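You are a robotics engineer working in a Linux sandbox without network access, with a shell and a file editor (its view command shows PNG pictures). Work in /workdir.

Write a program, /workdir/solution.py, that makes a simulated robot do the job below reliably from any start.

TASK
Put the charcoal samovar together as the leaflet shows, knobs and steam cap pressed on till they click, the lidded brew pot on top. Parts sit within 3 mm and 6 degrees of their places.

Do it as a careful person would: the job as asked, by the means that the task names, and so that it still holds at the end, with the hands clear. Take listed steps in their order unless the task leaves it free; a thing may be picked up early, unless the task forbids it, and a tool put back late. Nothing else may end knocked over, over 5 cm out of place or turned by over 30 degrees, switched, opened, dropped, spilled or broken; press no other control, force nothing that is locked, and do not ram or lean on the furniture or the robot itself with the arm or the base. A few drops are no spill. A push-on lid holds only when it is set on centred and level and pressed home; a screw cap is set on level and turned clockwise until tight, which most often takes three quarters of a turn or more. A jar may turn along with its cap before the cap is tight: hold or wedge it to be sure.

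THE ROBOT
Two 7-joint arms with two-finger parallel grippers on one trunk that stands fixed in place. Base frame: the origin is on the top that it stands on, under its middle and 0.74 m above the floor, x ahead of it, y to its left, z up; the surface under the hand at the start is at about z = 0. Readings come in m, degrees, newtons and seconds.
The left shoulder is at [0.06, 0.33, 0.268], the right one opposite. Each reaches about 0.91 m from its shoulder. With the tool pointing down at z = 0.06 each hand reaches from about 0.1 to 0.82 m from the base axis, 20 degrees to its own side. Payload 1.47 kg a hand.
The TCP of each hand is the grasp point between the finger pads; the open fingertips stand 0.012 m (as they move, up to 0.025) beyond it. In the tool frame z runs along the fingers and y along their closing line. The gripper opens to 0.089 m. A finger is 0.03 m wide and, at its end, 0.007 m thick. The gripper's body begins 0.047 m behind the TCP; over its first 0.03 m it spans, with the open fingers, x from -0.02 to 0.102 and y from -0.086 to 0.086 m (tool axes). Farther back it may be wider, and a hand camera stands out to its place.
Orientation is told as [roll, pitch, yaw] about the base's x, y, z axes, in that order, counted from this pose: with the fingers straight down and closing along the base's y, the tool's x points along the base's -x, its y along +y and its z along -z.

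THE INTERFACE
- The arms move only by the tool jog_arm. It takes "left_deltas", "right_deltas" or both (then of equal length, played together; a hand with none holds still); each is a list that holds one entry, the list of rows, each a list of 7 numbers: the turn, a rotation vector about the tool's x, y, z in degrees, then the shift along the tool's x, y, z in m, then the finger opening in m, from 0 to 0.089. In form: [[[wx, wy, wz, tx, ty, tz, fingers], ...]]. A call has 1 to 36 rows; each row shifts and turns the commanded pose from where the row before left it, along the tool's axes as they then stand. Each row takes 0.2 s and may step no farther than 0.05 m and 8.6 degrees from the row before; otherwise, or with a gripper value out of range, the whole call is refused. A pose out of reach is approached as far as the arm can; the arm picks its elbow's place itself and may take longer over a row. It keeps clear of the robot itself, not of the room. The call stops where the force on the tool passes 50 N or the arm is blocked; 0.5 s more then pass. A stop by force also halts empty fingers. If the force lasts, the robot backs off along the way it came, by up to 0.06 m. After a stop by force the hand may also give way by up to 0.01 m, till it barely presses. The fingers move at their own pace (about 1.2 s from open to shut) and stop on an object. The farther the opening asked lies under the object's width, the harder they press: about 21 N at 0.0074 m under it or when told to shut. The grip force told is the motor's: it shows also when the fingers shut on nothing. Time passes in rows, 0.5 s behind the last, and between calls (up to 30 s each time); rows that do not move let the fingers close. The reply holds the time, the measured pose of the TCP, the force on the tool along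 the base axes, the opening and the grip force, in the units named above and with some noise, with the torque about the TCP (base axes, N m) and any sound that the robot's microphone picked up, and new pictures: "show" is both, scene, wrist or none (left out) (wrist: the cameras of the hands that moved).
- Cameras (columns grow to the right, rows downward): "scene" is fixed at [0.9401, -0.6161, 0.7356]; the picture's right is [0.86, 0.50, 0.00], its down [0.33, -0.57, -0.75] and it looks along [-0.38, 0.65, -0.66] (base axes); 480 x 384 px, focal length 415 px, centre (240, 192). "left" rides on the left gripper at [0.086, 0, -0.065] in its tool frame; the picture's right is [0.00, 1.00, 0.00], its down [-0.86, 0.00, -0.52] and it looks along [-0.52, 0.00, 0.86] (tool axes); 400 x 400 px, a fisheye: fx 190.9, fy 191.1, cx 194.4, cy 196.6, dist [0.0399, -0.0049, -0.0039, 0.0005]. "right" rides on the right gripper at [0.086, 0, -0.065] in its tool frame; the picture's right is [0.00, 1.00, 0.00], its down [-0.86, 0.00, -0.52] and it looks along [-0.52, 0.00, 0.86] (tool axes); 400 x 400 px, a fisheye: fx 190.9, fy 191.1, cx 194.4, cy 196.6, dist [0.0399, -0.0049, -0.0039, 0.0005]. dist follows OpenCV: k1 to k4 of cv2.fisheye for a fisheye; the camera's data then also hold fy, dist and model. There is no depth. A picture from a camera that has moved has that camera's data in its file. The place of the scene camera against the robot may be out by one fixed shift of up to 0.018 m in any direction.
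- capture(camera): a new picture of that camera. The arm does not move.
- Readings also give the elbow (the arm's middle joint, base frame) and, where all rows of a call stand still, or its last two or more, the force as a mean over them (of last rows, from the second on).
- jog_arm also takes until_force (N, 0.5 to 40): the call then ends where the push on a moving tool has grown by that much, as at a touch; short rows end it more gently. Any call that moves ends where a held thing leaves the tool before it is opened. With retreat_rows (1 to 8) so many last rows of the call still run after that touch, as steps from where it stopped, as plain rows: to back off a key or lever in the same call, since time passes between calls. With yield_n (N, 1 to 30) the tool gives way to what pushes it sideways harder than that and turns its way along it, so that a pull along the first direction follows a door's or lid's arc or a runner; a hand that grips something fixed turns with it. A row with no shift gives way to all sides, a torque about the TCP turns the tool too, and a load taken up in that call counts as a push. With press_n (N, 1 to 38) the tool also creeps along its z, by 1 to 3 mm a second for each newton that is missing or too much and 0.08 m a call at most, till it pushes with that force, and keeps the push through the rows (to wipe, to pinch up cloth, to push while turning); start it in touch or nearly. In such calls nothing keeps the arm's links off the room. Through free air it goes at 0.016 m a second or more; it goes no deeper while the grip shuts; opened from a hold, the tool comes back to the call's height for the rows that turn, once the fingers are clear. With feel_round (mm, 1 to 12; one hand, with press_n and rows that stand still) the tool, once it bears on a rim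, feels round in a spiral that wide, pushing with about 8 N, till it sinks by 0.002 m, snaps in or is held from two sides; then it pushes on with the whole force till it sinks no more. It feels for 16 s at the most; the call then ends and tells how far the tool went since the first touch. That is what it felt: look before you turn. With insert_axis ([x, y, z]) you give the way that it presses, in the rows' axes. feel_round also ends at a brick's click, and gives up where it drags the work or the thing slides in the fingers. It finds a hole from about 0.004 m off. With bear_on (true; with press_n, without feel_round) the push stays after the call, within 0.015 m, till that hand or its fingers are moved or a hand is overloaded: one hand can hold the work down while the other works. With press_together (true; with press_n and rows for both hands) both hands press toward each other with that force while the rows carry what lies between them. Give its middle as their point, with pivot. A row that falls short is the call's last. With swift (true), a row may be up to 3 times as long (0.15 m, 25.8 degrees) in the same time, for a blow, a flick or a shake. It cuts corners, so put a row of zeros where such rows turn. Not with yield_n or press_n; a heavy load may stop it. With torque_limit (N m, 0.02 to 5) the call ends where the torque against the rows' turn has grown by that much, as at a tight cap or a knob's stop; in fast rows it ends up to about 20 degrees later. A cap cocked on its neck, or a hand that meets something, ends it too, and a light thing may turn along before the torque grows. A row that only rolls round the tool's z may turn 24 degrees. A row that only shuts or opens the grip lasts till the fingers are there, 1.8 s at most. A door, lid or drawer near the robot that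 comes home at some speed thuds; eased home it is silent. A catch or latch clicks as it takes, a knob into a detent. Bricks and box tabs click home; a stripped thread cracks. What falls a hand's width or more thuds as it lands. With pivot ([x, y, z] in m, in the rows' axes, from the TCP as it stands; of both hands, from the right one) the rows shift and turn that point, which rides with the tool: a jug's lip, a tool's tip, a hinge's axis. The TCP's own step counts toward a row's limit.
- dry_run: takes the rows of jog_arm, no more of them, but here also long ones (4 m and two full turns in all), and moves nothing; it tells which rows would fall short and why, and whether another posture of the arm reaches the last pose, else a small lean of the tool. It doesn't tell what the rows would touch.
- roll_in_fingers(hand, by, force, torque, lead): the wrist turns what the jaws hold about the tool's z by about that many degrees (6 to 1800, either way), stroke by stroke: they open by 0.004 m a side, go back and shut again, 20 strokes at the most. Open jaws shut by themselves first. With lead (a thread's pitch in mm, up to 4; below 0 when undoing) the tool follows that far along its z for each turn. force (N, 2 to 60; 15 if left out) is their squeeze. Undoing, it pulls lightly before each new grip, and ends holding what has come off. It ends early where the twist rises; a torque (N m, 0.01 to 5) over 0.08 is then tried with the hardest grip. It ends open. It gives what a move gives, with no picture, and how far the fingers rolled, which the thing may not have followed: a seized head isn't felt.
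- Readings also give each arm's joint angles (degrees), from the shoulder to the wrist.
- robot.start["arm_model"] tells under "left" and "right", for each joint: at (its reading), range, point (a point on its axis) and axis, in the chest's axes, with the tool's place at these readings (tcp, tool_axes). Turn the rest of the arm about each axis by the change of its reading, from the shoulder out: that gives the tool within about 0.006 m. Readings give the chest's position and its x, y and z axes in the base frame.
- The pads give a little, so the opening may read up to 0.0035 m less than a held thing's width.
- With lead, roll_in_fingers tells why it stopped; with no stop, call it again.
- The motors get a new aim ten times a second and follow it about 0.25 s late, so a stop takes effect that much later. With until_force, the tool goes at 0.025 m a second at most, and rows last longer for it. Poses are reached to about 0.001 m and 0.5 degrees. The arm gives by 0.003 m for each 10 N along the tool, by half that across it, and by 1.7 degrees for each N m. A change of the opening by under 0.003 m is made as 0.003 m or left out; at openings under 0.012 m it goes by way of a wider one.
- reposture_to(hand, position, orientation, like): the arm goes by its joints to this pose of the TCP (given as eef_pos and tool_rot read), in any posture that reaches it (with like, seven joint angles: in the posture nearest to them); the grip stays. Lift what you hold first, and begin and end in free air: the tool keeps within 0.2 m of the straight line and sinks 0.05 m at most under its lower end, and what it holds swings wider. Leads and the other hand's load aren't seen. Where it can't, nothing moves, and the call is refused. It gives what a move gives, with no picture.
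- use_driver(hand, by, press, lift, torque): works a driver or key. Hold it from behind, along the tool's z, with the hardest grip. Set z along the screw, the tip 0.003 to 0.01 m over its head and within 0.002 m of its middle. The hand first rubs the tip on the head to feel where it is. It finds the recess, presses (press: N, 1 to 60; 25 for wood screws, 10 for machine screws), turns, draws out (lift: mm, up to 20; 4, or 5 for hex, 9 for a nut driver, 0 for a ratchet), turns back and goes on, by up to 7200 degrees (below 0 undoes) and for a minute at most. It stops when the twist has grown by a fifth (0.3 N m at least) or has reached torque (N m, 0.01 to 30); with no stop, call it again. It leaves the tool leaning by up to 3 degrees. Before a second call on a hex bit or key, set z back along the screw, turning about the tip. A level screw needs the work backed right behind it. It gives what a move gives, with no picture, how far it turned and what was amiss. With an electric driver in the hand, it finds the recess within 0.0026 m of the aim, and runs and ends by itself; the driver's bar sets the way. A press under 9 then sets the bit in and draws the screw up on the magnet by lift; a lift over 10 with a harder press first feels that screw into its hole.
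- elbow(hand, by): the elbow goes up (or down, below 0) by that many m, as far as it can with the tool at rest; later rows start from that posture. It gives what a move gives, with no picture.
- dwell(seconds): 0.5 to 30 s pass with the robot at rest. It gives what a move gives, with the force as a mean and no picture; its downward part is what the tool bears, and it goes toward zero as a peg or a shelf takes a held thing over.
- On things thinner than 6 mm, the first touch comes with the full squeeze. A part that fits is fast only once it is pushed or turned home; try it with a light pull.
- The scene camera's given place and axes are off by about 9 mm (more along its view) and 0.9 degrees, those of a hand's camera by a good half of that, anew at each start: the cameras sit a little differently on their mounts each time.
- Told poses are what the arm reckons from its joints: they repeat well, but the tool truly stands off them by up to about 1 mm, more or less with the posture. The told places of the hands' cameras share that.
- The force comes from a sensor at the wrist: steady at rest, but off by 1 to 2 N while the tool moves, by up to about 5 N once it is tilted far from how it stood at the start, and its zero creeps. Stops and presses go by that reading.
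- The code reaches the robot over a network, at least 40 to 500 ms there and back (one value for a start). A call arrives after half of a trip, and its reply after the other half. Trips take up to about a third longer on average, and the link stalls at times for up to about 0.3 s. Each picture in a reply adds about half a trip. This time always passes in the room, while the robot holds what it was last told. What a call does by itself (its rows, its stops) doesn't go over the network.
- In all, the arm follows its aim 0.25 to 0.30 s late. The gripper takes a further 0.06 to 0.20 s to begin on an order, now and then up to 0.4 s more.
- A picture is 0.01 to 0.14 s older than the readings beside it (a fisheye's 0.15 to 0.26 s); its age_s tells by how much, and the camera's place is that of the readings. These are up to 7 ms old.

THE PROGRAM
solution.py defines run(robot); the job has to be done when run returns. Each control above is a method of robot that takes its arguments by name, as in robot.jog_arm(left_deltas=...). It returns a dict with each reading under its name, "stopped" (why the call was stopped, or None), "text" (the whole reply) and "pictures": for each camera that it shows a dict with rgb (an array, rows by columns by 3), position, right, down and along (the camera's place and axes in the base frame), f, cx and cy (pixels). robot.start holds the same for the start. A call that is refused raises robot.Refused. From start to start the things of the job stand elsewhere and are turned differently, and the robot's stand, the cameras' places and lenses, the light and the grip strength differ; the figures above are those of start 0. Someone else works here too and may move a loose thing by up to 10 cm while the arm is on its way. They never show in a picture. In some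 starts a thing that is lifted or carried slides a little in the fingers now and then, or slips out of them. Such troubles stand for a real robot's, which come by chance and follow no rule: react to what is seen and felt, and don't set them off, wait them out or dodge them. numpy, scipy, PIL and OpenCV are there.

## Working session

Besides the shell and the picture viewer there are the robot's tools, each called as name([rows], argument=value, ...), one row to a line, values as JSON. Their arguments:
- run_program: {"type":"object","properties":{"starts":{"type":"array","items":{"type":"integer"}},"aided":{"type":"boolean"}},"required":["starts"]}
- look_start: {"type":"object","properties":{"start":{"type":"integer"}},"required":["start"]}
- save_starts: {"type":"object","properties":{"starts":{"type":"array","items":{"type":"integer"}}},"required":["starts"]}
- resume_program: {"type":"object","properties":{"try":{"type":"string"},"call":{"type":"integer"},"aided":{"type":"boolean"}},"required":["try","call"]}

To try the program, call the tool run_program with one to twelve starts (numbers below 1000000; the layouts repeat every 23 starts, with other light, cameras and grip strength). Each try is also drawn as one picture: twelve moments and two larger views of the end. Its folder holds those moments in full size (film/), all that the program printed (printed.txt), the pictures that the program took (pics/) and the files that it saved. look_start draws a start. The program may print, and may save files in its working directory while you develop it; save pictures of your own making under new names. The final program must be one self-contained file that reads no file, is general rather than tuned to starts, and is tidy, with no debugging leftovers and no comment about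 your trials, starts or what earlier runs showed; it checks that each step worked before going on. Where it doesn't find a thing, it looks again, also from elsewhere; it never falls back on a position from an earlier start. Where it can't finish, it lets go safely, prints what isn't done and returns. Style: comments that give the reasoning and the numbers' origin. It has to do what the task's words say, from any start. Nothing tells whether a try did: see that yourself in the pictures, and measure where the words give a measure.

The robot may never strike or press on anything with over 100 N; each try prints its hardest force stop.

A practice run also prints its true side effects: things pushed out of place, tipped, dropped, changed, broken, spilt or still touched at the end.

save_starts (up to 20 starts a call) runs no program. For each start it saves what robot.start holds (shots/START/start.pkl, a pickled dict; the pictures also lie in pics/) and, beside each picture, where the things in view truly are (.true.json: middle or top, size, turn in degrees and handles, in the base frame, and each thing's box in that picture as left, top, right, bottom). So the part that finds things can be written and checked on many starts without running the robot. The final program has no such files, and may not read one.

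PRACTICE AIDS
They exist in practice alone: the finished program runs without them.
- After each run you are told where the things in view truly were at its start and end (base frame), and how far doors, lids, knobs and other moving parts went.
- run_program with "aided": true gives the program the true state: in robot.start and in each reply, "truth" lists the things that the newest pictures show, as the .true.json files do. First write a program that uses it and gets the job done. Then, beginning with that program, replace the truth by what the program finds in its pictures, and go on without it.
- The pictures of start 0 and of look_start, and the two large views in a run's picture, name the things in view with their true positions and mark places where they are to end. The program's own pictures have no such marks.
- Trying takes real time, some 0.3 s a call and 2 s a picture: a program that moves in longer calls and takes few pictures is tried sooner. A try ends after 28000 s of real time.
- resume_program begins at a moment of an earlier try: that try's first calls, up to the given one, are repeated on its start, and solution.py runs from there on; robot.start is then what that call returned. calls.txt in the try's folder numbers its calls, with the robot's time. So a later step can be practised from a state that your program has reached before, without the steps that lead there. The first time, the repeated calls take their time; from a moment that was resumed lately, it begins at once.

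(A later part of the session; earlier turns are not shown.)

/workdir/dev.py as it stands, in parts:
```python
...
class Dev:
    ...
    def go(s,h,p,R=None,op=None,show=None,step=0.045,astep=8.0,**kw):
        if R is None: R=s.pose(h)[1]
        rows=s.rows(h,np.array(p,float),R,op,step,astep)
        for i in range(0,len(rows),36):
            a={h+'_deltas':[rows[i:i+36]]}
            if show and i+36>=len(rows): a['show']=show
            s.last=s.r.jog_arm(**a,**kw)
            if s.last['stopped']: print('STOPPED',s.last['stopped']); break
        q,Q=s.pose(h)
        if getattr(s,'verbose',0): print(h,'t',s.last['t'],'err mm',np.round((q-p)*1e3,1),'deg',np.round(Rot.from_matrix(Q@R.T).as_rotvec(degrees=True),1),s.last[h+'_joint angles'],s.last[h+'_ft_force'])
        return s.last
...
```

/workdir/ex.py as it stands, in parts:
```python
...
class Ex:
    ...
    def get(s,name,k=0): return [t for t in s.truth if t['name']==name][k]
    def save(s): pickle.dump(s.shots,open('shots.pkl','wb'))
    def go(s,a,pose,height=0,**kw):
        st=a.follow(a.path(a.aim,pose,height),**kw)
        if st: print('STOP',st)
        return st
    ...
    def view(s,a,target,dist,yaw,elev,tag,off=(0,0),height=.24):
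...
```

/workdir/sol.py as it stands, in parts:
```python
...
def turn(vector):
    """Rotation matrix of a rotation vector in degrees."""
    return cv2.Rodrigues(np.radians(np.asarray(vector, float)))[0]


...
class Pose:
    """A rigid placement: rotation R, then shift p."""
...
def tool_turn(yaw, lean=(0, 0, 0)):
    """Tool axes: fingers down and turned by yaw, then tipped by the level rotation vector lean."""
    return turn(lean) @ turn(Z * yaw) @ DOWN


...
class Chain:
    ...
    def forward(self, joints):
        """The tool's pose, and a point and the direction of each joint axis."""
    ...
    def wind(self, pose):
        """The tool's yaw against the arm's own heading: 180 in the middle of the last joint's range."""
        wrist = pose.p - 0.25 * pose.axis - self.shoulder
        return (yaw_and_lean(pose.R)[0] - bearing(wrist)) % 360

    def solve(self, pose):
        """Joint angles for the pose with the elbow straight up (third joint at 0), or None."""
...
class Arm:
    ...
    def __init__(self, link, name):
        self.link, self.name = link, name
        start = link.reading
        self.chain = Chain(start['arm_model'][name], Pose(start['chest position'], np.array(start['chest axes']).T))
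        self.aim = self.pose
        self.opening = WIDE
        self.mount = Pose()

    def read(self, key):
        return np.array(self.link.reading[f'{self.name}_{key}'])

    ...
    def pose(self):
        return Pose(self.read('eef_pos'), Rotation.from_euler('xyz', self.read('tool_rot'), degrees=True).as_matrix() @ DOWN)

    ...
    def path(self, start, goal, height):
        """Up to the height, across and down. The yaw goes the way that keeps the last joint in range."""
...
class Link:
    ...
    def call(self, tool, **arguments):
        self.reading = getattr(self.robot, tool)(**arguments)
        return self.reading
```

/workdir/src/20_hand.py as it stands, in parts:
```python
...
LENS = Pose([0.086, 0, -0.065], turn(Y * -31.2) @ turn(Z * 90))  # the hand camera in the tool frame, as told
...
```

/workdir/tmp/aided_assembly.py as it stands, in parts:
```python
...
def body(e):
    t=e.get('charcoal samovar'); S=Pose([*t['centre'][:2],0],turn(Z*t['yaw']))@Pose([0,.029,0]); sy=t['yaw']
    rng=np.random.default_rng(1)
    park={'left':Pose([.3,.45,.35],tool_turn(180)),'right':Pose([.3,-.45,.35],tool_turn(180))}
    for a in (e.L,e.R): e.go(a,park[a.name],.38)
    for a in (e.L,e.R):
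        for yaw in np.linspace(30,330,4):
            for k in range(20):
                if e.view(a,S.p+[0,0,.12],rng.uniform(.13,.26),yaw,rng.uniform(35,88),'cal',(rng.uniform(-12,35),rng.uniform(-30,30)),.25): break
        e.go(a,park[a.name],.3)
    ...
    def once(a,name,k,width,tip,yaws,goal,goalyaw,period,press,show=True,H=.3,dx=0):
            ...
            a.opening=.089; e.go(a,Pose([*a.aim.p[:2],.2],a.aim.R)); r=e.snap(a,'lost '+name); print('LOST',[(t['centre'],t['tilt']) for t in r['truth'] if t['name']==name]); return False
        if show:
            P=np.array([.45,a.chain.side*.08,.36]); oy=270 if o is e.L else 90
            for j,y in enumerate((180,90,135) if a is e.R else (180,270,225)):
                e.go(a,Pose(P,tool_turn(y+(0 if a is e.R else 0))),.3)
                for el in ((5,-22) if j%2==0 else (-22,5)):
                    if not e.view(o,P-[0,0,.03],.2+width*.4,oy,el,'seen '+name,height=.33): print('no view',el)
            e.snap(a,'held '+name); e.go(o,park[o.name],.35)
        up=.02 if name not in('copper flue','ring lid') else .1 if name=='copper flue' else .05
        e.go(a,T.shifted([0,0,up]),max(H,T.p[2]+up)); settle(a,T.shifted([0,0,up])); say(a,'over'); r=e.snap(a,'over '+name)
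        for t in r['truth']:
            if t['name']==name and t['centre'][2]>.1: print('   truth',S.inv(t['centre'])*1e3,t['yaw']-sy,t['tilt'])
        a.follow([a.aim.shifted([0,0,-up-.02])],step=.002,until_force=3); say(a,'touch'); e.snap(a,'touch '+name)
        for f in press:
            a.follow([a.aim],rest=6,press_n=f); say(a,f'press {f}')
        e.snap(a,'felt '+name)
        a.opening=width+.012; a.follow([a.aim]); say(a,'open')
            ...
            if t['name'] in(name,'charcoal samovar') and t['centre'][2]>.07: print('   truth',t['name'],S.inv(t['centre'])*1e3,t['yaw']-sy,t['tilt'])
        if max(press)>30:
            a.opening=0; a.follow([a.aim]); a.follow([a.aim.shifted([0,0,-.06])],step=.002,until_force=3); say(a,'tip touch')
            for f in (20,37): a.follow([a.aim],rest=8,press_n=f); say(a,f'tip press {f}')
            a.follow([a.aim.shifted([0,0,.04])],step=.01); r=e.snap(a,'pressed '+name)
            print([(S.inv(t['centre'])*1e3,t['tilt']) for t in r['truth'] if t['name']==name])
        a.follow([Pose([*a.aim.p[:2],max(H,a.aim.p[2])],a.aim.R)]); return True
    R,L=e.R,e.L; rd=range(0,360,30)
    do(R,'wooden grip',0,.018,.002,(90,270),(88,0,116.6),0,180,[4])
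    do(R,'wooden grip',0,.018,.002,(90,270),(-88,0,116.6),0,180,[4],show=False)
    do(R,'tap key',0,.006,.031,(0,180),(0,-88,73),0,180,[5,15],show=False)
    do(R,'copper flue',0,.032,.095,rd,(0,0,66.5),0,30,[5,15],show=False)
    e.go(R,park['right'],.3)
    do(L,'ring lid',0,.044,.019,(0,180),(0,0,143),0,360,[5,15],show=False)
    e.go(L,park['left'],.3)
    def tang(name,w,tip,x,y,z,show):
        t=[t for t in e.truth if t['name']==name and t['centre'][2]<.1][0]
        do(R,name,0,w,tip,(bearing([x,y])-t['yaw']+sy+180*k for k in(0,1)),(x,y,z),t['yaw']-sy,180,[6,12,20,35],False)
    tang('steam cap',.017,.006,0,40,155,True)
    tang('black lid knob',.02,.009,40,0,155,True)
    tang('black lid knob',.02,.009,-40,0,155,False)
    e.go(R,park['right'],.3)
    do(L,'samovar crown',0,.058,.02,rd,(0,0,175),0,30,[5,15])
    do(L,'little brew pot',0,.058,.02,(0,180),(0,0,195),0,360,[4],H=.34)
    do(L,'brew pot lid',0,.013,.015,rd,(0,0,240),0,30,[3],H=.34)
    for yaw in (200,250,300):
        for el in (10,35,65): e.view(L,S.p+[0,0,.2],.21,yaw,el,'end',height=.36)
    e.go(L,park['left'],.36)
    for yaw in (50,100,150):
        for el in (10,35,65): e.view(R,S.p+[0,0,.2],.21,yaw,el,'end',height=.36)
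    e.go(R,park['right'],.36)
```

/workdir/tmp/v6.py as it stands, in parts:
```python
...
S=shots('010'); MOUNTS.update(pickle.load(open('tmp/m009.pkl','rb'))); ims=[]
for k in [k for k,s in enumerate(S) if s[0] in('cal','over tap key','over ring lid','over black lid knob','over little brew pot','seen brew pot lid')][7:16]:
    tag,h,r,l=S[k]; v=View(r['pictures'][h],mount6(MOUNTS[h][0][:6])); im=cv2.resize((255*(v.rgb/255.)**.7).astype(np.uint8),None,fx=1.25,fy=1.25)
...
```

View /workdir/tmp/a.png

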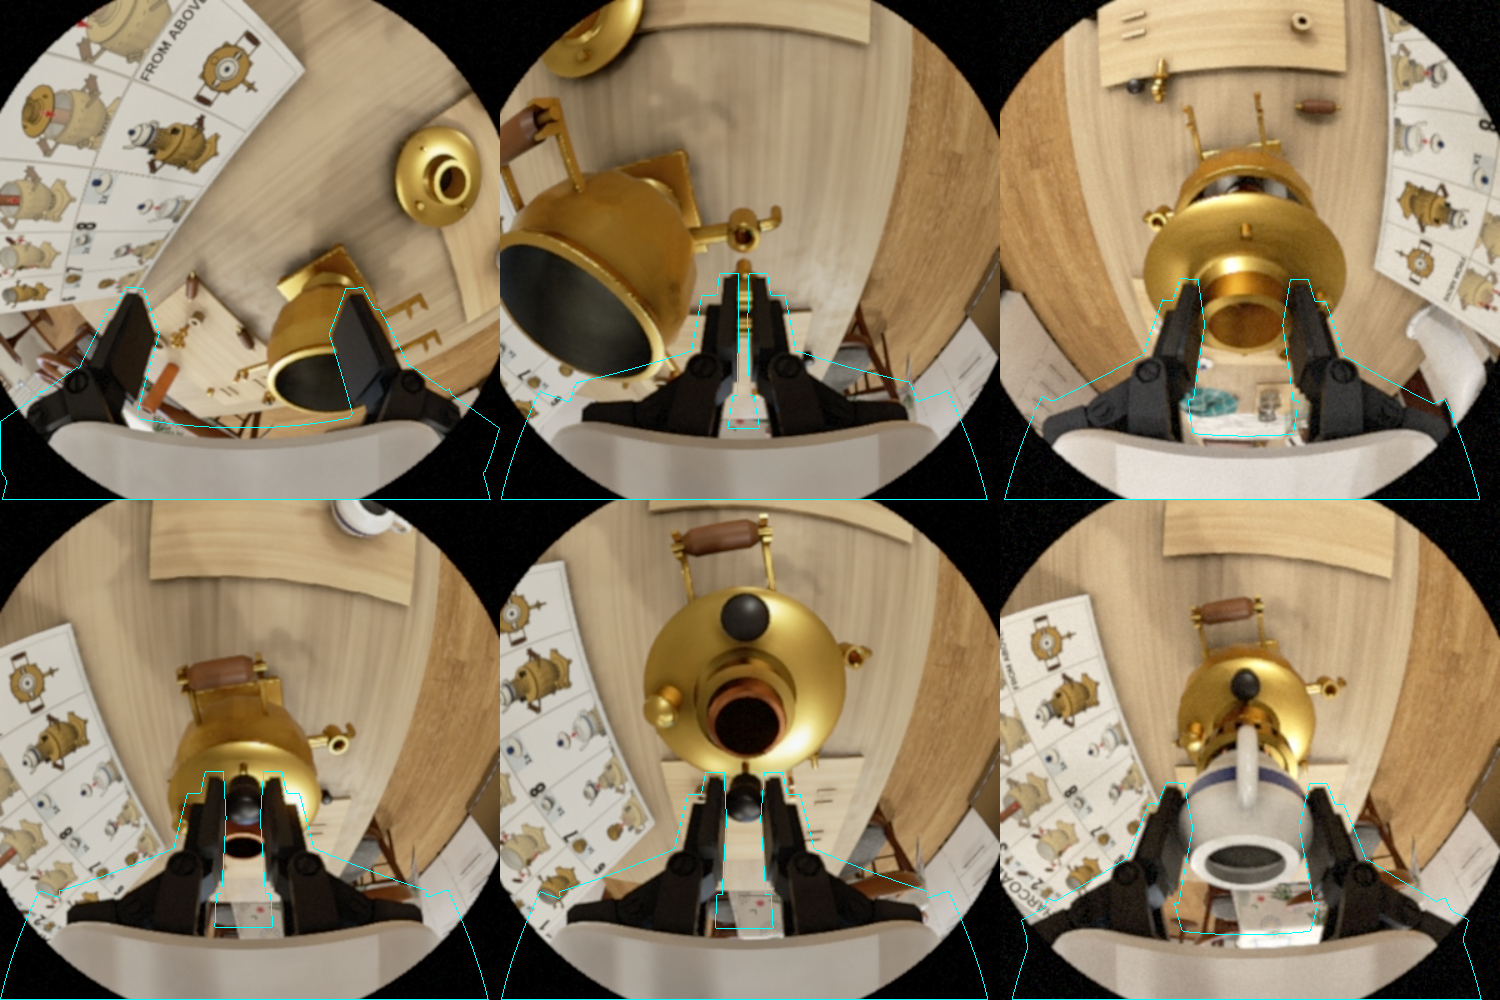

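```bash
cd /workdir && cat > solution.py <<'E'
import sys; sys.path.insert(0,'/workdir')
from ex import *
NAMES=['copper flue','ring lid','tap key','wooden grip','samovar crown','little brew pot','brew pot lid','black lid knob','steam cap']
def run(robot):
    e=Ex(robot)
    try: body(e)
    finally:
        e.shots=[(t,h,r,{k:v for k,v in l.items() if k not in('truth','text','arm_model')}) for t,h,r,l in e.shots]; e.save()
def body(e):
    park={'left':Pose([.33,.45,.33],tool_turn(180)),'right':Pose([.33,-.45,.33],tool_turn(180))}
    def lift(a):
        j=a.read('joint angles'); el=a.read('elbow'); want=a.chain.solve(a.pose)
        if want is not None and a.chain.forward(want)[1][3][2]>el[2]+.02:
            e.link.call('elbow',hand=a.name,by=.15); print('elbow',j[2],el,'->',a.read('joint angles')[2],a.read('elbow'),(a.pose.p-a.aim.p)*1e3)
    for a in (e.L,e.R): e.go(a,park[a.name],.33)
    for a in (e.L,e.R):
        for yaw in (50,110,160,200,250,310):
            if not e.view(a,[.52,a.chain.side*.27,0],.325,yaw,63,'survey',(8,0),.22): print('no survey',yaw)
            lift(a)
        t=e.get('charcoal samovar'); B=Pose([*t['centre'][:2],0],turn(Z*t['yaw']))((0,.029,.11))
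        for yaw,el in ((315,50),(225,75),(135,50),(45,75)):
            for dy,de in((0,0),(20,0),(-20,0),(0,15),(0,-15),(40,10),(-40,10),(40,-20),(-40,-20)):
                if e.view(a,B,.2,yaw+dy,el+de,'cal',(8,0),.22): break
            lift(a)
        e.go(a,park[a.name],.3)
    for a in (e.L,e.R):
        for t in sorted([t for t in e.truth if t['name'] in NAMES and t['centre'][1]*a.chain.side>0],key=lambda t:t['centre'][0]):
            yaws=(60,180,300) if a.chain.wind(a.aim)<180 else (300,180,60)
            for yaw in yaws:
                t=min([u for u in e.truth if u['name']==t['name']],key=lambda u:np.linalg.norm(np.subtract(u['centre'],t['centre'])))
                d=.13+.5*max(t['size'])
                for dd,dy,el in [(dd,dy,el) for dd in(0,.04,.09) for dy in(0,30,-30) for el in(58,72,45)]:
                    if e.view(a,t['centre'],d+dd,yaw+dy,el,'close '+t['name'],(8,0),.2): break
            lift(a)
        e.go(a,park[a.name],.3)
E
```

```text
(no output)
```

run_program(starts=[16,21], aided=true)

```text
start 16: the program ran to its end; ended at 311 s after 115 calls; force stops 0; side effects: none; picture: runs/011_start16/film.png
truly, at the start (base frame, m): charcoal samovar middle [0.544, -0.084, 0.075], turned -81.0 degrees; copper flue middle [0.351, -0.467, 0.015], turned 90.0 degrees; ring lid middle [0.456, 0.114, 0.026], turned -159.0 degrees; tap key middle [0.571, -0.409, 0.037], turned -31.0 degrees; wooden grip middle [0.627, -0.494, 0.019], turned -87.0 degrees; wooden grip middle [0.599, -0.27, 0.019], turned 159.0 degrees; samovar crown middle [0.577, 0.304, 0.027], turned 125.0 degrees; little brew pot middle [0.674, 0.112, 0.036], turned -173.0 degrees; brew pot lid middle [0.654, 0.242, 0.023], turned 9.0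 degrees; black lid knob middle [0.397, -0.327, 0.009], turned 59.0 degrees; black lid knob middle [0.559, -0.224, 0.011], turned 89.0 degrees; steam cap middle [0.505, -0.339, 0.019], turned -18.0 degrees; samovar leaflet middle [0.213, -0.059, 0.133], turned 91.0 degrees; drying board middle [0.543, 0.187, 0.005], turned 89.0 degrees; polishing board middle [0.562, -0.382, 0.015], turned 91.0 degrees
truly, at the end (base frame, m): charcoal samovar middle [0.468, -0.105, 0.075], turned -81.0 degrees; copper flue middle [0.351, -0.467, 0.015], turned 90.0 degrees; ring lid middle [0.456, 0.114, 0.026], turned -159.0 degrees; tap key middle [0.571, -0.409, 0.037], turned -31.0 degrees; wooden grip middle [0.627, -0.494, 0.019], turned -87.0 degrees; wooden grip middle [0.599, -0.27, 0.019], turned 159.0 degrees; samovar crown middle [0.577, 0.304, 0.027], turned 125.0 degrees; little brew pot middle [0.674, 0.112, 0.036], turned -173.0 degrees; brew pot lid middle [0.654, 0.242, 0.023], turned 9.0 degrees; black lid knob middle [0.397, -0.327, 0.009], turned 59.0 degrees; black lid knob middle [0.559, -0.224, 0.011], turned 89.0 degrees; steam cap middle [0.505, -0.339, 0.019], turned -18.0 degrees; gilt-rimmed glass middle [0.338, 0.485, 0.051], turned 90.0 degrees; glass holder middle [0.422, 0.458, 0.038], turned 90.0 degrees; gilt-rimmed glass middle [0.338, 0.605, 0.051], turned 90.0 degrees; glass board middle [0.38, 0.52, 0.005], turned 90.0 degrees

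start 21: the program ran to its end; ended at 297 s after 115 calls; force stops 0; side effects: none; picture: runs/011_start21/film.png
truly, at the start (base frame, m): charcoal samovar middle [0.518, -0.051, 0.075], turned 100.0 degrees; copper flue middle [0.35, -0.362, 0.016], turned -89.0 degrees; ring lid middle [0.478, 0.157, 0.026], turned 38.0 degrees; tap key middle [0.519, -0.284, 0.037], turned 82.0 degrees; wooden grip middle [0.466, -0.213, 0.019], turned -4.0 degrees; wooden grip middle [0.643, -0.393, 0.019], turned -72.0 degrees; samovar crown middle [0.415, 0.362, 0.023], turned 37.0 degrees; little brew pot middle [0.665, 0.162, 0.036], turned 92.0 degrees; brew pot lid middle [0.68, 0.312, 0.023], turned 112.0 degrees; black lid knob middle [0.651, -0.316, 0.021], turned 149.0 degrees; black lid knob middle [0.631, -0.256, 0.021], turned 142.0 degrees; steam cap middle [0.684, -0.142, 0.008], turned -153.0 degrees; samovar leaflet middle [0.197, -0.039, 0.133], turned 96.0 degrees; polishing board middle [0.572, -0.312, 0.015], turned 91.0 degrees
truly, at the end (base frame, m): charcoal samovar middle [0.518, -0.051, 0.075], turned 100.0 degrees; copper flue middle [0.35, -0.362, 0.016], turned -89.0 degrees; ring lid middle [0.478, 0.157, 0.026], turned 38.0 degrees; tap key middle [0.519, -0.284, 0.037], turned 82.0 degrees; wooden grip middle [0.466, -0.213, 0.019], turned -4.0 degrees; wooden grip middle [0.643, -0.393, 0.019], turned -72.0 degrees; samovar crown middle [0.415, 0.362, 0.023], turned 37.0 degrees; little brew pot middle [0.665, 0.162, 0.036], turned 92.0 degrees; brew pot lid middle [0.68, 0.312, 0.023], turned 112.0 degrees; black lid knob middle [0.651, -0.316, 0.021], turned 149.0 degrees; black lid knob middle [0.631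, -0.256, 0.021], turned 142.0 degrees; steam cap middle [0.684, -0.142, 0.008], turned -153.0 degrees; gilt-rimmed glass middle [0.338, 0.535, 0.051], turned 90.0 degrees; glass holder middle [0.422, 0.508, 0.038], turned 90.0 degrees; glass board middle [0.38, 0.57, 0.005], turned 90.0 degrees; gilt-rimmed glass middle [0.338, 0.655, 0.051], turned 90.0 degrees
elbow 47.5 [ 0.27 -0.42  0.45] -> 24.3 [ 0.27 -0.37  0.48] [-0.99 -1.99  0.48]
```

```bash
cd /workdir && cp solution.py tmp/collect.py
```

```text
(no output)
```

run_program(starts=[0,1,2,3,5,7,8,13,15,19], aided=true)

```text
start 0: the program ran to its end; ended at 283 s after 116 calls; force stops 0; side effects: samovar leaflet is still touched; picture: runs/012_start0/film.png
truly, at the start (base frame, m): charcoal samovar middle [0.453, 0.02, 0.075], turned -123.0 degrees; copper flue middle [0.606, -0.314, 0.07], turned 4.0 degrees; ring lid middle [0.46, 0.259, 0.026], turned 89.0 degrees; tap key middle [0.574, -0.394, 0.037], turned 97.0 degrees; wooden grip middle [0.564, -0.259, 0.019], turned -47.0 degrees; wooden grip middle [0.48, -0.22, 0.019], turned -1.0 degrees; samovar crown middle [0.554, 0.363, 0.027], turned 83.0 degrees; little brew pot middle [0.67, 0.244, 0.036], turned -33.0 degrees; brew pot lid middle [0.663, 0.377, 0.023], turned 161.0 degrees; black lid knob middle [0.705, -0.214, 0.009], turned -91.0 degrees; black lid knob middle [0.434, -0.327, 0.021], turned 120.0 degrees; steam cap middle [0.611, -0.362, 0.019], turned 179.0 degrees; samovar leaflet middle [0.2, -0.03, 0.133], turned 92.0 degrees
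truly, at the end (base frame, m): charcoal samovar middle [0.453, 0.02, 0.075], turned -123.0 degrees; copper flue middle [0.606, -0.314, 0.07], turned 4.0 degrees; ring lid middle [0.46, 0.259, 0.026], turned 89.0 degrees; tap key middle [0.574, -0.394, 0.037], turned 97.0 degrees; wooden grip middle [0.564, -0.259, 0.019], turned -47.0 degrees; wooden grip middle [0.48, -0.22, 0.019], turned -1.0 degrees; samovar crown middle [0.554, 0.363, 0.027], turned 83.0 degrees; little brew pot middle [0.67, 0.244, 0.036], turned -33.0 degrees; brew pot lid middle [0.663, 0.377, 0.023], turned 161.0 degrees; black lid knob middle [0.705, -0.214, 0.009], turned -91.0 degrees; black lid knob middle [0.434, -0.327, 0.021], turned 120.0 degrees; steam cap middle [0.611, -0.362, 0.019], turned 179.0 degrees; gilt-rimmed glass middle [0.338, 0.585, 0.051], turned 90.0 degrees; polishing board middle [0.546, -0.29, 0.015], turned 98.0 degrees; glass holder middle [0.422, 0.558, 0.038], turned 90.0 degrees; glass board middle [0.38, 0.62, 0.005], turned 90.0 degrees
elbow -55.7 [ 0.21 -0.23  0.51] -> -37.4 [ 0.2  -0.27  0.52] [0.12 0.69 0.29]
elbow -41.3 [ 0.3  -0.2   0.38] -> -5.3 [ 0.32 -0.26  0.4 ] [-0.39  1.79  1.08]

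start 1: the program ran to its end; ended at 274 s after 114 calls; force stops 3, the hardest at 65 N; side effects: none; picture: runs/012_start1/film.png
truly, at the start (base frame, m): charcoal samovar middle [0.576, -0.044, 0.075], turned -124.0 degrees; copper flue middle [0.595, -0.514, 0.015], turned -179.0 degrees; ring lid middle [0.466, 0.204, 0.026], turned -158.0 degrees; tap key middle [0.503, -0.394, 0.037], turned 67.0 degrees; wooden grip middle [0.431, -0.317, 0.019], turned 106.0 degrees; wooden grip middle [0.499, -0.248, 0.019], turned 121.0 degrees; samovar crown middle [0.429, 0.351, 0.027], turned 129.0 degrees; little brew pot middle [0.67, 0.267, 0.036], turned 51.0 degrees; brew pot lid middle [0.571, 0.315, 0.023], turned 67.0 degrees; black lid knob middle [0.404, -0.262, 0.021], turned 95.0 degrees; black lid knob middle [0.376, -0.418, 0.01], turned 78.0 degrees; steam cap middle [0.675, -0.406, 0.019], turned 37.0 degrees; samovar leaflet middle [0.246, -0.042, 0.133], turned 90.0 degrees; polishing board middle [0.544, -0.316, 0.015], turned 91.0 degrees; drying board middle [0.538, 0.245, 0.005], turned 92.0 degrees
truly, at the end (base frame, m): charcoal samovar middle [0.576, -0.044, 0.075], turned -124.0 degrees; copper flue middle [0.595, -0.514, 0.015], turned -179.0 degrees; ring lid middle [0.466, 0.204, 0.026], turned -158.0 degrees; tap key middle [0.503, -0.394, 0.037], turned 67.0 degrees; wooden grip middle [0.431, -0.317, 0.019], turned 106.0 degrees; wooden grip middle [0.499, -0.248, 0.019], turned 121.0 degrees; samovar crown middle [0.429, 0.351, 0.027], turned 129.0 degrees; little brew pot middle [0.67, 0.267, 0.036], turned 51.0 degrees; brew pot lid middle [0.571, 0.315, 0.023], turned 67.0 degrees; black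 lid knob middle [0.404, -0.262, 0.021], turned 95.0 degrees; black lid knob middle [0.376, -0.418, 0.01], turned 78.0 degrees; steam cap middle [0.675, -0.406, 0.019], turned 37.0 degrees; gilt-rimmed glass middle [0.338, 0.535, 0.051], turned 90.0 degrees; glass holder middle [0.422, 0.508, 0.038], turned 90.0 degrees; gilt-rimmed glass middle [0.338, 0.655, 0.051], turned 90.0 degrees; glass board middle [0.38, 0.57, 0.005], turned 90.0 degrees
STOP stopped in row 8 (left hand): the force on the tool passed its limit at 65 N (the readings are from after the stop) (hand on the other arm); the commanded pose is now the measured one
STOP stopped in row 14 (left hand): the force on the tool passed its limit at 61 N (the readings are from after the stop) (hand on the other arm); the commanded pose is now the measured one
STOP stopped in row 4 (right hand): the force on the tool passed its limit at 58 N (the readings are from after the stop) (hand on the other arm); the commanded pose is now the measured one
elbow 85.0 [0.11 0.07 0.41] -> 78.7 [0.1  0.26 0.56] [ 0.51  0.52 -0.11]
elbow 56.2 [0.29 0.43 0.43] -> 27.5 [0.28 0.37 0.47] [ 0.83 -0.13  1.42]

start 2: the program ran to its end; ended at 305 s after 113 calls; force stops 0; side effects: none; picture: runs/012_start2/film.png
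truly, at the start (base frame, m): charcoal samovar middle [0.592, 0.059, 0.075], turned 159.0 degrees; copper flue middle [0.44, -0.24, 0.07], turned -152.0 degrees; ring lid middle [0.661, 0.268, 0.026], turned 28.0 degrees; tap key middle [0.522, -0.111, 0.022], turned 110.0 degrees; wooden grip middle [0.586, -0.288, 0.019], turned 72.0 degrees; wooden grip middle [0.661, -0.156, 0.019], turned -152.0 degrees; samovar crown middle [0.39, 0.421, 0.024], turned -102.0 degrees; little brew pot middle [0.585, 0.413, 0.036], turned -103.0 degrees; brew pot lid middle [0.702, 0.433, 0.018], turned 147.0 degrees; black lid knob middle [0.593, -0.224, 0.021], turned -147.0 degrees; black lid knob middle [0.504, -0.26, 0.021], turned -80.0 degrees; steam cap middle [0.662, -0.1, 0.019], turned 119.0 degrees; samovar leaflet middle [0.225, -0.021, 0.133], turned 84.0 degrees; polishing board middle [0.526, -0.22, 0.015], turned 90.0 degrees
truly, at the end (base frame, m): charcoal samovar middle [0.592, 0.059, 0.075], turned 159.0 degrees; copper flue middle [0.44, -0.24, 0.07], turned -152.0 degrees; ring lid middle [0.661, 0.268, 0.026], turned 28.0 degrees; tap key middle [0.522, -0.111, 0.022], turned 110.0 degrees; wooden grip middle [0.586, -0.286, 0.019], turned 72.0 degrees; wooden grip middle [0.663, -0.156, 0.019], turned -152.0 degrees; samovar crown middle [0.39, 0.421, 0.024], turned -102.0 degrees; little brew pot middle [0.585, 0.413, 0.036], turned -103.0 degrees; brew pot lid middle [0.702, 0.433, 0.018], turned 147.0 degrees; black lid knob middle [0.593, -0.224, 0.021], turned -147.0 degrees; black lid knob middle [0.564, -0.235, 0.021], turned -85.0 degrees; steam cap middle [0.662, -0.1, 0.019], turned 119.0 degrees; drying board middle [0.543, 0.334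, 0.005], turned 88.0 degrees; teal cloth middle [0.621, 0.676, 0.018], its own corners [[0.64, 0.67, 0.001], [0.684, 0.605, 0.015], [0.633, 0.573, 0.009], [0.545, 0.756, 0.001]], 30% lying open; glass holder middle [0.422, 0.608, 0.038], turned 90.0 degrees; polishing board middle [0.526, -0.22, 0.015], turned 90.0 degrees
elbow 73.8 [0.19 0.53 0.45] -> 19.3 [0.2  0.38 0.52] [-1.07  1.87  0.82]

start 3: the program ran to its end; ended at 276 s after 115 calls; force stops 0; side effects: none; picture: runs/012_start3/film.png
truly, at the start (base frame, m): charcoal samovar middle [0.631, -0.026, 0.075], turned 144.0 degrees; copper flue middle [0.524, -0.297, 0.07], turned -178.0 degrees; ring lid middle [0.401, 0.155, 0.026], turned 11.0 degrees; tap key middle [0.656, -0.414, 0.037], turned 5.0 degrees; wooden grip middle [0.578, -0.31, 0.019], turned -136.0 degrees; wooden grip middle [0.593, -0.206, 0.019], turned -151.0 degrees; samovar crown middle [0.494, 0.294, 0.027], turned 149.0 degrees; little brew pot middle [0.648, 0.197, 0.036], turned 27.0 degrees; brew pot lid middle [0.417, 0.347, 0.023], turned 178.0 degrees; black lid knob middle [0.574, -0.445, 0.011], turned -167.0 degrees; black lid knob middle [0.665, -0.309, 0.021], turned -89.0 degrees; steam cap middle [0.362, -0.255, 0.009], turned -173.0 degrees; samovar leaflet middle [0.192, -0.014, 0.133], turned 82.0 degrees; polishing board middle [0.54, -0.315, 0.015], turned 90.0 degrees; drying board middle [0.543, 0.238, 0.005], turned 91.0 degrees
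truly, at the end (base frame, m): charcoal samovar middle [0.631, -0.026, 0.075], turned 144.0 degrees; copper flue middle [0.524, -0.297, 0.07], turned -178.0 degrees; ring lid middle [0.401, 0.155, 0.026], turned 11.0 degrees; tap key middle [0.656, -0.414, 0.037], turned 5.0 degrees; wooden grip middle [0.578, -0.31, 0.019], turned -136.0 degrees; wooden grip middle [0.593, -0.206, 0.019], turned -151.0 degrees; samovar crown middle [0.494, 0.294, 0.027], turned 149.0 degrees; little brew pot middle [0.648, 0.197, 0.036], turned 27.0 degrees; brew pot lid middle [0.417, 0.347, 0.023], turned 178.0 degrees; black lid knob middle [0.574, -0.445, 0.011], turned -167.0 degrees; black lid knob middle [0.665, -0.309, 0.021], turned -89.0 degrees; steam cap middle [0.362, -0.255, 0.009], turned -173.0 degrees; gilt-rimmed glass middle [0.338, 0.535, 0.051], turned 90.0 degrees; glass holder middle [0.422, 0.508, 0.038], turned 90.0 degrees; glass board middle [0.38, 0.57, 0.005], turned 90.0 degrees; gilt-rimmed glass middle [0.338, 0.655, 0.051], turned 90.0 degrees
elbow 92.3 [0.03 0.09 0.44] -> 121.6 [0.11 0.23 0.54] [ 0.15 -0.89  0.28]
elbow 100.1 [0.1  0.62 0.24] -> 94.1 [0.08 0.6  0.4 ] [-0.37 -0.75 -0.08]
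elbow -45.4 [ 0.25 -0.26  0.48] -> -32.1 [ 0.24 -0.29  0.5 ] [ 0.41 -0.61 -0.42]

start 5: the program ran to its end; ended at 291 s after 109 calls; force stops 0; side effects: none; picture: runs/012_start5/film.png
truly, at the start (base frame, m): charcoal samovar middle [0.56, 0.062, 0.075], turned -21.0 degrees; copper flue middle [0.628, -0.117, 0.07], turned -1.0 degrees; ring lid middle [0.483, 0.269, 0.026], turned 180.0 degrees; tap key middle [0.628, -0.342, 0.037], turned -152.0 degrees; wooden grip middle [0.545, -0.224, 0.019], turned -137.0 degrees; wooden grip middle [0.435, -0.187, 0.019], turned -104.0 degrees; samovar crown middle [0.596, 0.424, 0.027], turned -171.0 degrees; little brew pot middle [0.67, 0.262, 0.036], turned -115.0 degrees; brew pot lid middle [0.685, 0.425, 0.023], turned -60.0 degrees; black lid knob middle [0.55, -0.075, 0.011], turned 0.0 degrees; black lid knob middle [0.493, -0.297, 0.021], turned 51.0 degrees; steam cap middle [0.405, -0.342, 0.019], turned 18.0 degrees; samovar leaflet middle [0.216, -0.008, 0.133], turned 100.0 degrees; polishing board middle [0.537, -0.232, 0.015], turned 92.0 degrees; drying board middle [0.555, 0.326, 0.005], turned 88.0 degrees
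truly, at the end (base frame, m): charcoal samovar middle [0.56, 0.062, 0.075], turned -21.0 degrees; copper flue middle [0.628, -0.117, 0.07], turned -1.0 degrees; ring lid middle [0.483, 0.269, 0.026], turned 180.0 degrees; tap key middle [0.628, -0.342, 0.037], turned -152.0 degrees; wooden grip middle [0.545, -0.224, 0.019], turned -137.0 degrees; wooden grip middle [0.435, -0.187, 0.019], turned -104.0 degrees; samovar crown middle [0.596, 0.424, 0.027], turned -171.0 degrees; little brew pot middle [0.67, 0.262, 0.036], turned -115.0 degrees; brew pot lid middle [0.685, 0.425, 0.023], turned -60.0 degrees; black lid knob middle [0.55, -0.075, 0.011], turned 0.0 degrees; black lid knob middle [0.493, -0.297, 0.021], turned 51.0 degrees; steam cap middle [0.405, -0.342, 0.019], turned 18.0 degrees; gilt-rimmed glass middle [0.338, 0.635, 0.051], turned 90.0 degrees; glass holder middle [0.422, 0.608, 0.038], turned 90.0 degrees; glass board middle [0.38, 0.67, 0.005], turned 90.0 degrees; glass holder middle [0.422, 0.728, 0.038], turned 90.0 degrees

start 7: the program ran to its end; ended at 280 s after 115 calls; force stops 0; side effects: samovar leaflet is still touched; picture: runs/012_start7/film.png
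truly, at the start (base frame, m): charcoal samovar middle [0.505, -0.033, 0.075], turned -133.0 degrees; copper flue middle [0.436, -0.427, 0.07], turned 48.0 degrees; ring lid middle [0.394, 0.328, 0.024], turned 9.0 degrees; tap key middle [0.723, -0.284, 0.007], turned -74.0 degrees; wooden grip middle [0.688, -0.175, 0.009], turned 88.0 degrees; wooden grip middle [0.306, -0.25, 0.009], turned 10.0 degrees; samovar crown middle [0.551, 0.315, 0.027], turned 59.0 degrees; little brew pot middle [0.54, 0.179, 0.036], turned -154.0 degrees; brew pot lid middle [0.656, 0.19, 0.023], turned 142.0 degrees; black lid knob middle [0.679, -0.434, 0.021], turned 48.0 degrees; black lid knob middle [0.494, -0.241, 0.021], turned 163.0 degrees; steam cap middle [0.439, -0.309, 0.019], turned -99.0 degrees; polishing board middle [0.54, -0.315, 0.015], turned 90.0 degrees; samovar leaflet middle [0.2, -0.038, 0.133], turned 90.0 degrees; drying board middle [0.545, 0.247, 0.005], turned 85.0 degrees
truly, at the end (base frame, m): charcoal samovar middle [0.505, -0.033, 0.075], turned -133.0 degrees; copper flue middle [0.436, -0.427, 0.07], turned 48.0 degrees; ring lid middle [0.394, 0.328, 0.024], turned 9.0 degrees; tap key middle [0.723, -0.284, 0.007], turned -74.0 degrees; wooden grip middle [0.688, -0.175, 0.009], turned 88.0 degrees; wooden grip middle [0.31, -0.25, 0.009], turned 6.0 degrees; samovar crown middle [0.551, 0.315, 0.027], turned 59.0 degrees; little brew pot middle [0.54, 0.179, 0.036], turned -154.0 degrees; brew pot lid middle [0.656, 0.19, 0.023], turned 142.0 degrees; black lid knob middle [0.679, -0.434, 0.021], turned 48.0 degrees; black lid knob middle [0.494, -0.241, 0.021], turned 163.0 degrees; steam cap middle [0.439, -0.309, 0.019], turned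 -99.0 degrees; gilt-rimmed glass middle [0.338, 0.535, 0.051], turned 90.0 degrees; polishing board middle [0.54, -0.315, 0.015], turned 90.0 degrees; glass holder middle [0.422, 0.508, 0.038], turned 90.0 degrees; glass board middle [0.38, 0.57, 0.005], turned 90.0 degrees
elbow 79.0 [0.24 0.47 0.45] -> 24.5 [0.19 0.32 0.54] [1.13 1.37 0.32]
elbow 52.5 [0.3  0.4  0.42] -> 24.6 [0.29 0.34 0.46] [1.03 3.15 0.22]
elbow -45.3 [ 0.31 -0.26  0.41] -> -24.6 [ 0.3  -0.31  0.44] [-1.39  0.29  0.48]

start 8: the program ran to its end; ended at 287 s after 118 calls; force stops 0; side effects: none; picture: runs/012_start8/film.png
truly, at the start (base frame, m): charcoal samovar middle [0.588, 0.018, 0.075], turned -94.0 degrees; copper flue middle [0.682, -0.222, 0.07], turned -82.0 degrees; ring lid middle [0.404, 0.218, 0.025], turned 143.0 degrees; tap key middle [0.401, -0.276, 0.037], turned -14.0 degrees; wooden grip middle [0.383, -0.235, 0.014], turned -59.0 degrees; wooden grip middle [0.494, -0.268, 0.019], turned -92.0 degrees; samovar crown middle [0.442, 0.356, 0.027], turned 3.0 degrees; little brew pot middle [0.635, 0.192, 0.036], turned -8.0 degrees; brew pot lid middle [0.599, 0.412, 0.018], turned 102.0 degrees; black lid knob middle [0.457, -0.313, 0.021], turned -93.0 degrees; black lid knob middle [0.636, -0.364, 0.021], turned -155.0 degrees; steam cap middle [0.638, -0.266, 0.019], turned -24.0 degrees; samovar leaflet middle [0.198, -0.03, 0.133], turned 89.0 degrees; drying board middle [0.555, 0.283, 0.005], turned 89.0 degrees; polishing board middle [0.538, -0.277, 0.015], turned 85.0 degrees
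truly, at the end (base frame, m): charcoal samovar middle [0.588, 0.018, 0.075], turned -94.0 degrees; copper flue middle [0.682, -0.222, 0.07], turned -82.0 degrees; ring lid middle [0.404, 0.218, 0.025], turned 143.0 degrees; tap key middle [0.401, -0.276, 0.037], turned -14.0 degrees; wooden grip middle [0.383, -0.235, 0.014], turned -58.0 degrees; wooden grip middle [0.494, -0.268, 0.019], turned -92.0 degrees; samovar crown middle [0.502, 0.295, 0.027], turned 2.0 degrees; little brew pot middle [0.635, 0.192, 0.036], turned -8.0 degrees; brew pot lid middle [0.599, 0.412, 0.018], turned 102.0 degrees; black lid knob middle [0.457, -0.313, 0.021], turned -93.0 degrees; black lid knob middle [0.636, -0.364, 0.021], turned -155.0 degrees; steam cap middle [0.638, -0.266, 0.019], turned -24.0 degrees; gilt-rimmed glass middle [0.338, 0.585, 0.051], turned 90.0 degrees; glass holder middle [0.422, 0.558, 0.038], turned 90.0 degrees; glass board middle [0.38, 0.62, 0.005], turned 90.0 degrees; gilt-rimmed glass middle [0.338, 0.705, 0.051], turned 90.0 degrees
elbow 35.0 [0.32 0.23 0.38] -> 35.6 [0.32 0.24 0.39] [-0.1  0.1  0. ]
elbow 111.6 [0.15 0.21 0.52] -> 123.9 [0.15 0.25 0.54] [-0.69  1.22  0.19]
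elbow 105.4 [0.22 0.12 0.4 ] -> 156.6 [0.24 0.24 0.49] [-0.37  1.13  0.52]
elbow 63.0 [ 0.03 -0.2   0.54] -> 41.6 [ 0.03 -0.27  0.56] [ 0.2   0.76 -1.24]

start 13: the program ran to its end; ended at 276 s after 116 calls; force stops 0; side effects: none; picture: runs/012_start13/film.png
truly, at the start (base frame, m): charcoal samovar middle [0.648, -0.05, 0.075], turned -2.0 degrees; copper flue middle [0.398, -0.312, 0.07], turned 30.0 degrees; ring lid middle [0.505, 0.293, 0.026], turned -1.0 degrees; tap key middle [0.637, -0.324, 0.037], turned 69.0 degrees; wooden grip middle [0.696, -0.294, 0.009], turned -172.0 degrees; wooden grip middle [0.489, -0.217, 0.019], turned -165.0 degrees; samovar crown middle [0.389, 0.346, 0.024], turned 157.0 degrees; little brew pot middle [0.417, 0.183, 0.036], turned 170.0 degrees; brew pot lid middle [0.656, 0.328, 0.023], turned 50.0 degrees; black lid knob middle [0.554, -0.206, 0.021], turned -99.0 degrees; black lid knob middle [0.427, -0.231, 0.021], turned 86.0 degrees; steam cap middle [0.621, -0.24, 0.019], turned 32.0 degrees; samovar leaflet middle [0.2, -0.044, 0.133], turned 96.0 degrees; drying board middle [0.538, 0.241, 0.005], turned 87.0 degrees; polishing board middle [0.539, -0.318, 0.015], turned 90.0 degrees
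truly, at the end (base frame, m): charcoal samovar middle [0.648, -0.05, 0.075], turned -2.0 degrees; copper flue middle [0.398, -0.312, 0.07], turned 30.0 degrees; ring lid middle [0.505, 0.293, 0.026], turned -1.0 degrees; tap key middle [0.637, -0.324, 0.037], turned 69.0 degrees; wooden grip middle [0.696, -0.294, 0.009], turned -172.0 degrees; wooden grip middle [0.489, -0.217, 0.019], turned -165.0 degrees; samovar crown middle [0.389, 0.346, 0.024], turned 157.0 degrees; little brew pot middle [0.417, 0.183, 0.036], turned 170.0 degrees; brew pot lid middle [0.656, 0.328, 0.023], turned 50.0 degrees; black lid knob middle [0.554, -0.206, 0.021], turned -99.0 degrees; black lid knob middle [0.427, -0.231, 0.021], turned 86.0 degrees; steam cap middle [0.621, -0.24, 0.019], turned 32.0 degrees; gilt-rimmed glass middle [0.338, 0.535, 0.051], turned 90.0 degrees; glass holder middle [0.422, 0.508, 0.038], turned 90.0 degrees; glass board middle [0.38, 0.57, 0.005], turned 90.0 degrees; gilt-rimmed glass middle [0.338, 0.655, 0.051], turned 90.0 degrees
elbow 81.3 [0.08 0.05 0.37] -> 76.1 [0.07 0.17 0.52] [0.51 0.42 0.09]
elbow 64.2 [0.28 0.49 0.4 ] -> 26.2 [0.27 0.39 0.46] [ 0.73  1.65 -0.28]
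elbow 53.0 [ 0.01 -0.2   0.53] -> 27.8 [ 0.01 -0.28  0.56] [-0.78  1.69 -0.01]

start 15: the program ran to its end; ended at 295 s after 117 calls; force stops 3, the hardest at 86 N; side effects: samovar leaflet is still touched; picture: runs/012_start15/film.png
truly, at the start (base frame, m): charcoal samovar middle [0.616, -0.033, 0.075], turned -19.0 degrees; copper flue middle [0.608, -0.377, 0.07], turned -8.0 degrees; ring lid middle [0.392, 0.12, 0.024], turned 30.0 degrees; tap key middle [0.568, -0.272, 0.037], turned -34.0 degrees; wooden grip middle [0.572, -0.211, 0.019], turned 71.0 degrees; wooden grip middle [0.382, -0.377, 0.009], turned 162.0 degrees; samovar crown middle [0.503, 0.366, 0.024], turned -39.0 degrees; little brew pot middle [0.647, 0.154, 0.036], turned -145.0 degrees; brew pot lid middle [0.382, 0.231, 0.018], turned -94.0 degrees; black lid knob middle [0.508, -0.414, 0.021], turned 117.0 degrees; black lid knob middle [0.685, -0.378, 0.021], turned 12.0 degrees; steam cap middle [0.419, -0.265, 0.019], turned 162.0 degrees; polishing board middle [0.546, -0.316, 0.015], turned 93.0 degrees; samovar leaflet middle [0.196, -0.037, 0.133], turned 91.0 degrees; drying board middle [0.54, 0.235, 0.005], turned 90.0 degrees
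truly, at the end (base frame, m): charcoal samovar middle [0.616, -0.033, 0.075], turned -19.0 degrees; copper flue middle [0.608, -0.377, 0.07], turned -8.0 degrees; ring lid middle [0.392, 0.12, 0.024], turned 30.0 degrees; tap key middle [0.568, -0.272, 0.037], turned -34.0 degrees; wooden grip middle [0.572, -0.211, 0.019], turned 71.0 degrees; wooden grip middle [0.382, -0.377, 0.009], turned 162.0 degrees; samovar crown middle [0.503, 0.366, 0.024], turned -39.0 degrees; little brew pot middle [0.647, 0.154, 0.036], turned -145.0 degrees; brew pot lid middle [0.382, 0.231, 0.018], turned -94.0 degrees; black lid knob middle [0.508, -0.414, 0.021], turned 117.0 degrees; black lid knob middle [0.685, -0.378, 0.021], turned 12.0 degrees; steam cap middle [0.419, -0.265, 0.019], turned 162.0 degrees; gilt-rimmed glass middle [0.338, 0.535, 0.051], turned 90.0 degrees; polishing board middle [0.546, -0.316, 0.015], turned 93.0 degrees; glass holder middle [0.422, 0.508, 0.038], turned 90.0 degrees; glass board middle [0.38, 0.57, 0.005], turned 90.0 degrees
STOP stopped in row 9 (left hand): the force on the tool passed its limit at 67 N (the readings are from after the stop) (hand on the other arm); the commanded pose is now the measured one
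STOP stopped in row 17 (right hand): the force on the tool passed its limit at 64 N (the readings are from after the stop) (hand on the other arm); the commanded pose is now the measured one
STOP stopped in row 13 (left hand): the force on the tool passed its limit at 86 N (the readings are from after the stop) (hand on the other arm); the commanded pose is now the measured one
elbow 82.5 [0.04 0.19 0.53] -> 69.8 [0.07 0.26 0.56] [0.33 0.45 0.32]
elbow 60.3 [0.3  0.4  0.43] -> 27.4 [0.28 0.32 0.47] [1.03 0.27 0.82]
elbow -85.5 [ 0.22 -0.1   0.38] -> -54.7 [ 0.19 -0.25  0.52] [ 0.51 -1.21  0.08]
elbow -52.9 [ 0.2  -0.17  0.48] -> -30.1 [ 0.21 -0.23  0.51] [ 0.21 -1.01  0.36]
elbow -47.2 [ 0.32 -0.23  0.37] -> -25.1 [ 0.32 -0.27  0.4 ] [ 0.04 -0.24 -0.24]

start 19: the program ran to its end; ended at 285 s after 113 calls; force stops 0; side effects: none; picture: runs/012_start19/film.png
truly, at the start (base frame, m): charcoal samovar middle [0.619, 0.05, 0.075], turned 99.0 degrees; copper flue middle [0.343, -0.179, 0.028], turned -65.0 degrees; ring lid middle [0.437, 0.224, 0.026], turned 75.0 degrees; tap key middle [0.451, -0.197, 0.037], turned 82.0 degrees; wooden grip middle [0.547, -0.251, 0.019], turned 138.0 degrees; wooden grip middle [0.407, -0.264, 0.019], turned -6.0 degrees; samovar crown middle [0.412, 0.408, 0.027], turned 82.0 degrees; little brew pot middle [0.688, 0.231, 0.036], turned -39.0 degrees; brew pot lid middle [0.569, 0.439, 0.023], turned -172.0 degrees; black lid knob middle [0.554, -0.089, 0.009], turned 163.0 degrees; black lid knob middle [0.51, -0.114, 0.021], turned -166.0 degrees; steam cap middle [0.409, -0.118, 0.019], turned 78.0 degrees; samovar leaflet middle [0.212, -0.046, 0.133], turned 83.0 degrees; polishing board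 middle [0.543, -0.231, 0.015], turned 86.0 degrees
truly, at the end (base frame, m): charcoal samovar middle [0.619, 0.05, 0.075], turned 99.0 degrees; copper flue middle [0.342, -0.177, 0.021], turned -76.0 degrees; ring lid middle [0.437, 0.224, 0.026], turned 75.0 degrees; tap key middle [0.451, -0.197, 0.037], turned 82.0 degrees; wooden grip middle [0.547, -0.251, 0.019], turned 138.0 degrees; wooden grip middle [0.407, -0.264, 0.019], turned -6.0 degrees; samovar crown middle [0.412, 0.408, 0.027], turned 82.0 degrees; little brew pot middle [0.688, 0.231, 0.036], turned -39.0 degrees; brew pot lid middle [0.569, 0.439, 0.023], turned -172.0 degrees; black lid knob middle [0.554, -0.089, 0.009], turned 163.0 degrees; black lid knob middle [0.511, -0.114, 0.021], turned -166.0 degrees; steam cap middle [0.409, -0.118, 0.019], turned 78.0 degrees; gilt-rimmed glass middle [0.338, 0.635, 0.051], turned 90.0 degrees; glass holder middle [0.422, 0.608, 0.038], turned 90.0 degrees; glass board middle [0.38, 0.67, 0.005], turned 90.0 degrees; drying board middle [0.556, 0.34, 0.005], turned 90.0 degrees
elbow -101.3 [0.1  0.2  0.53] -> -109.0 [0.09 0.27 0.56] [-0.25  0.15 -0.34]
elbow -59.0 [0.15 0.17 0.51] -> -44.9 [0.16 0.2  0.52] [ 1.05  0.73 -0.38]
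elbow -61.2 [ 0.14 -0.13  0.47] -> -19.1 [ 0.19 -0.23  0.52] [-1.19  0.09  0.68]
```

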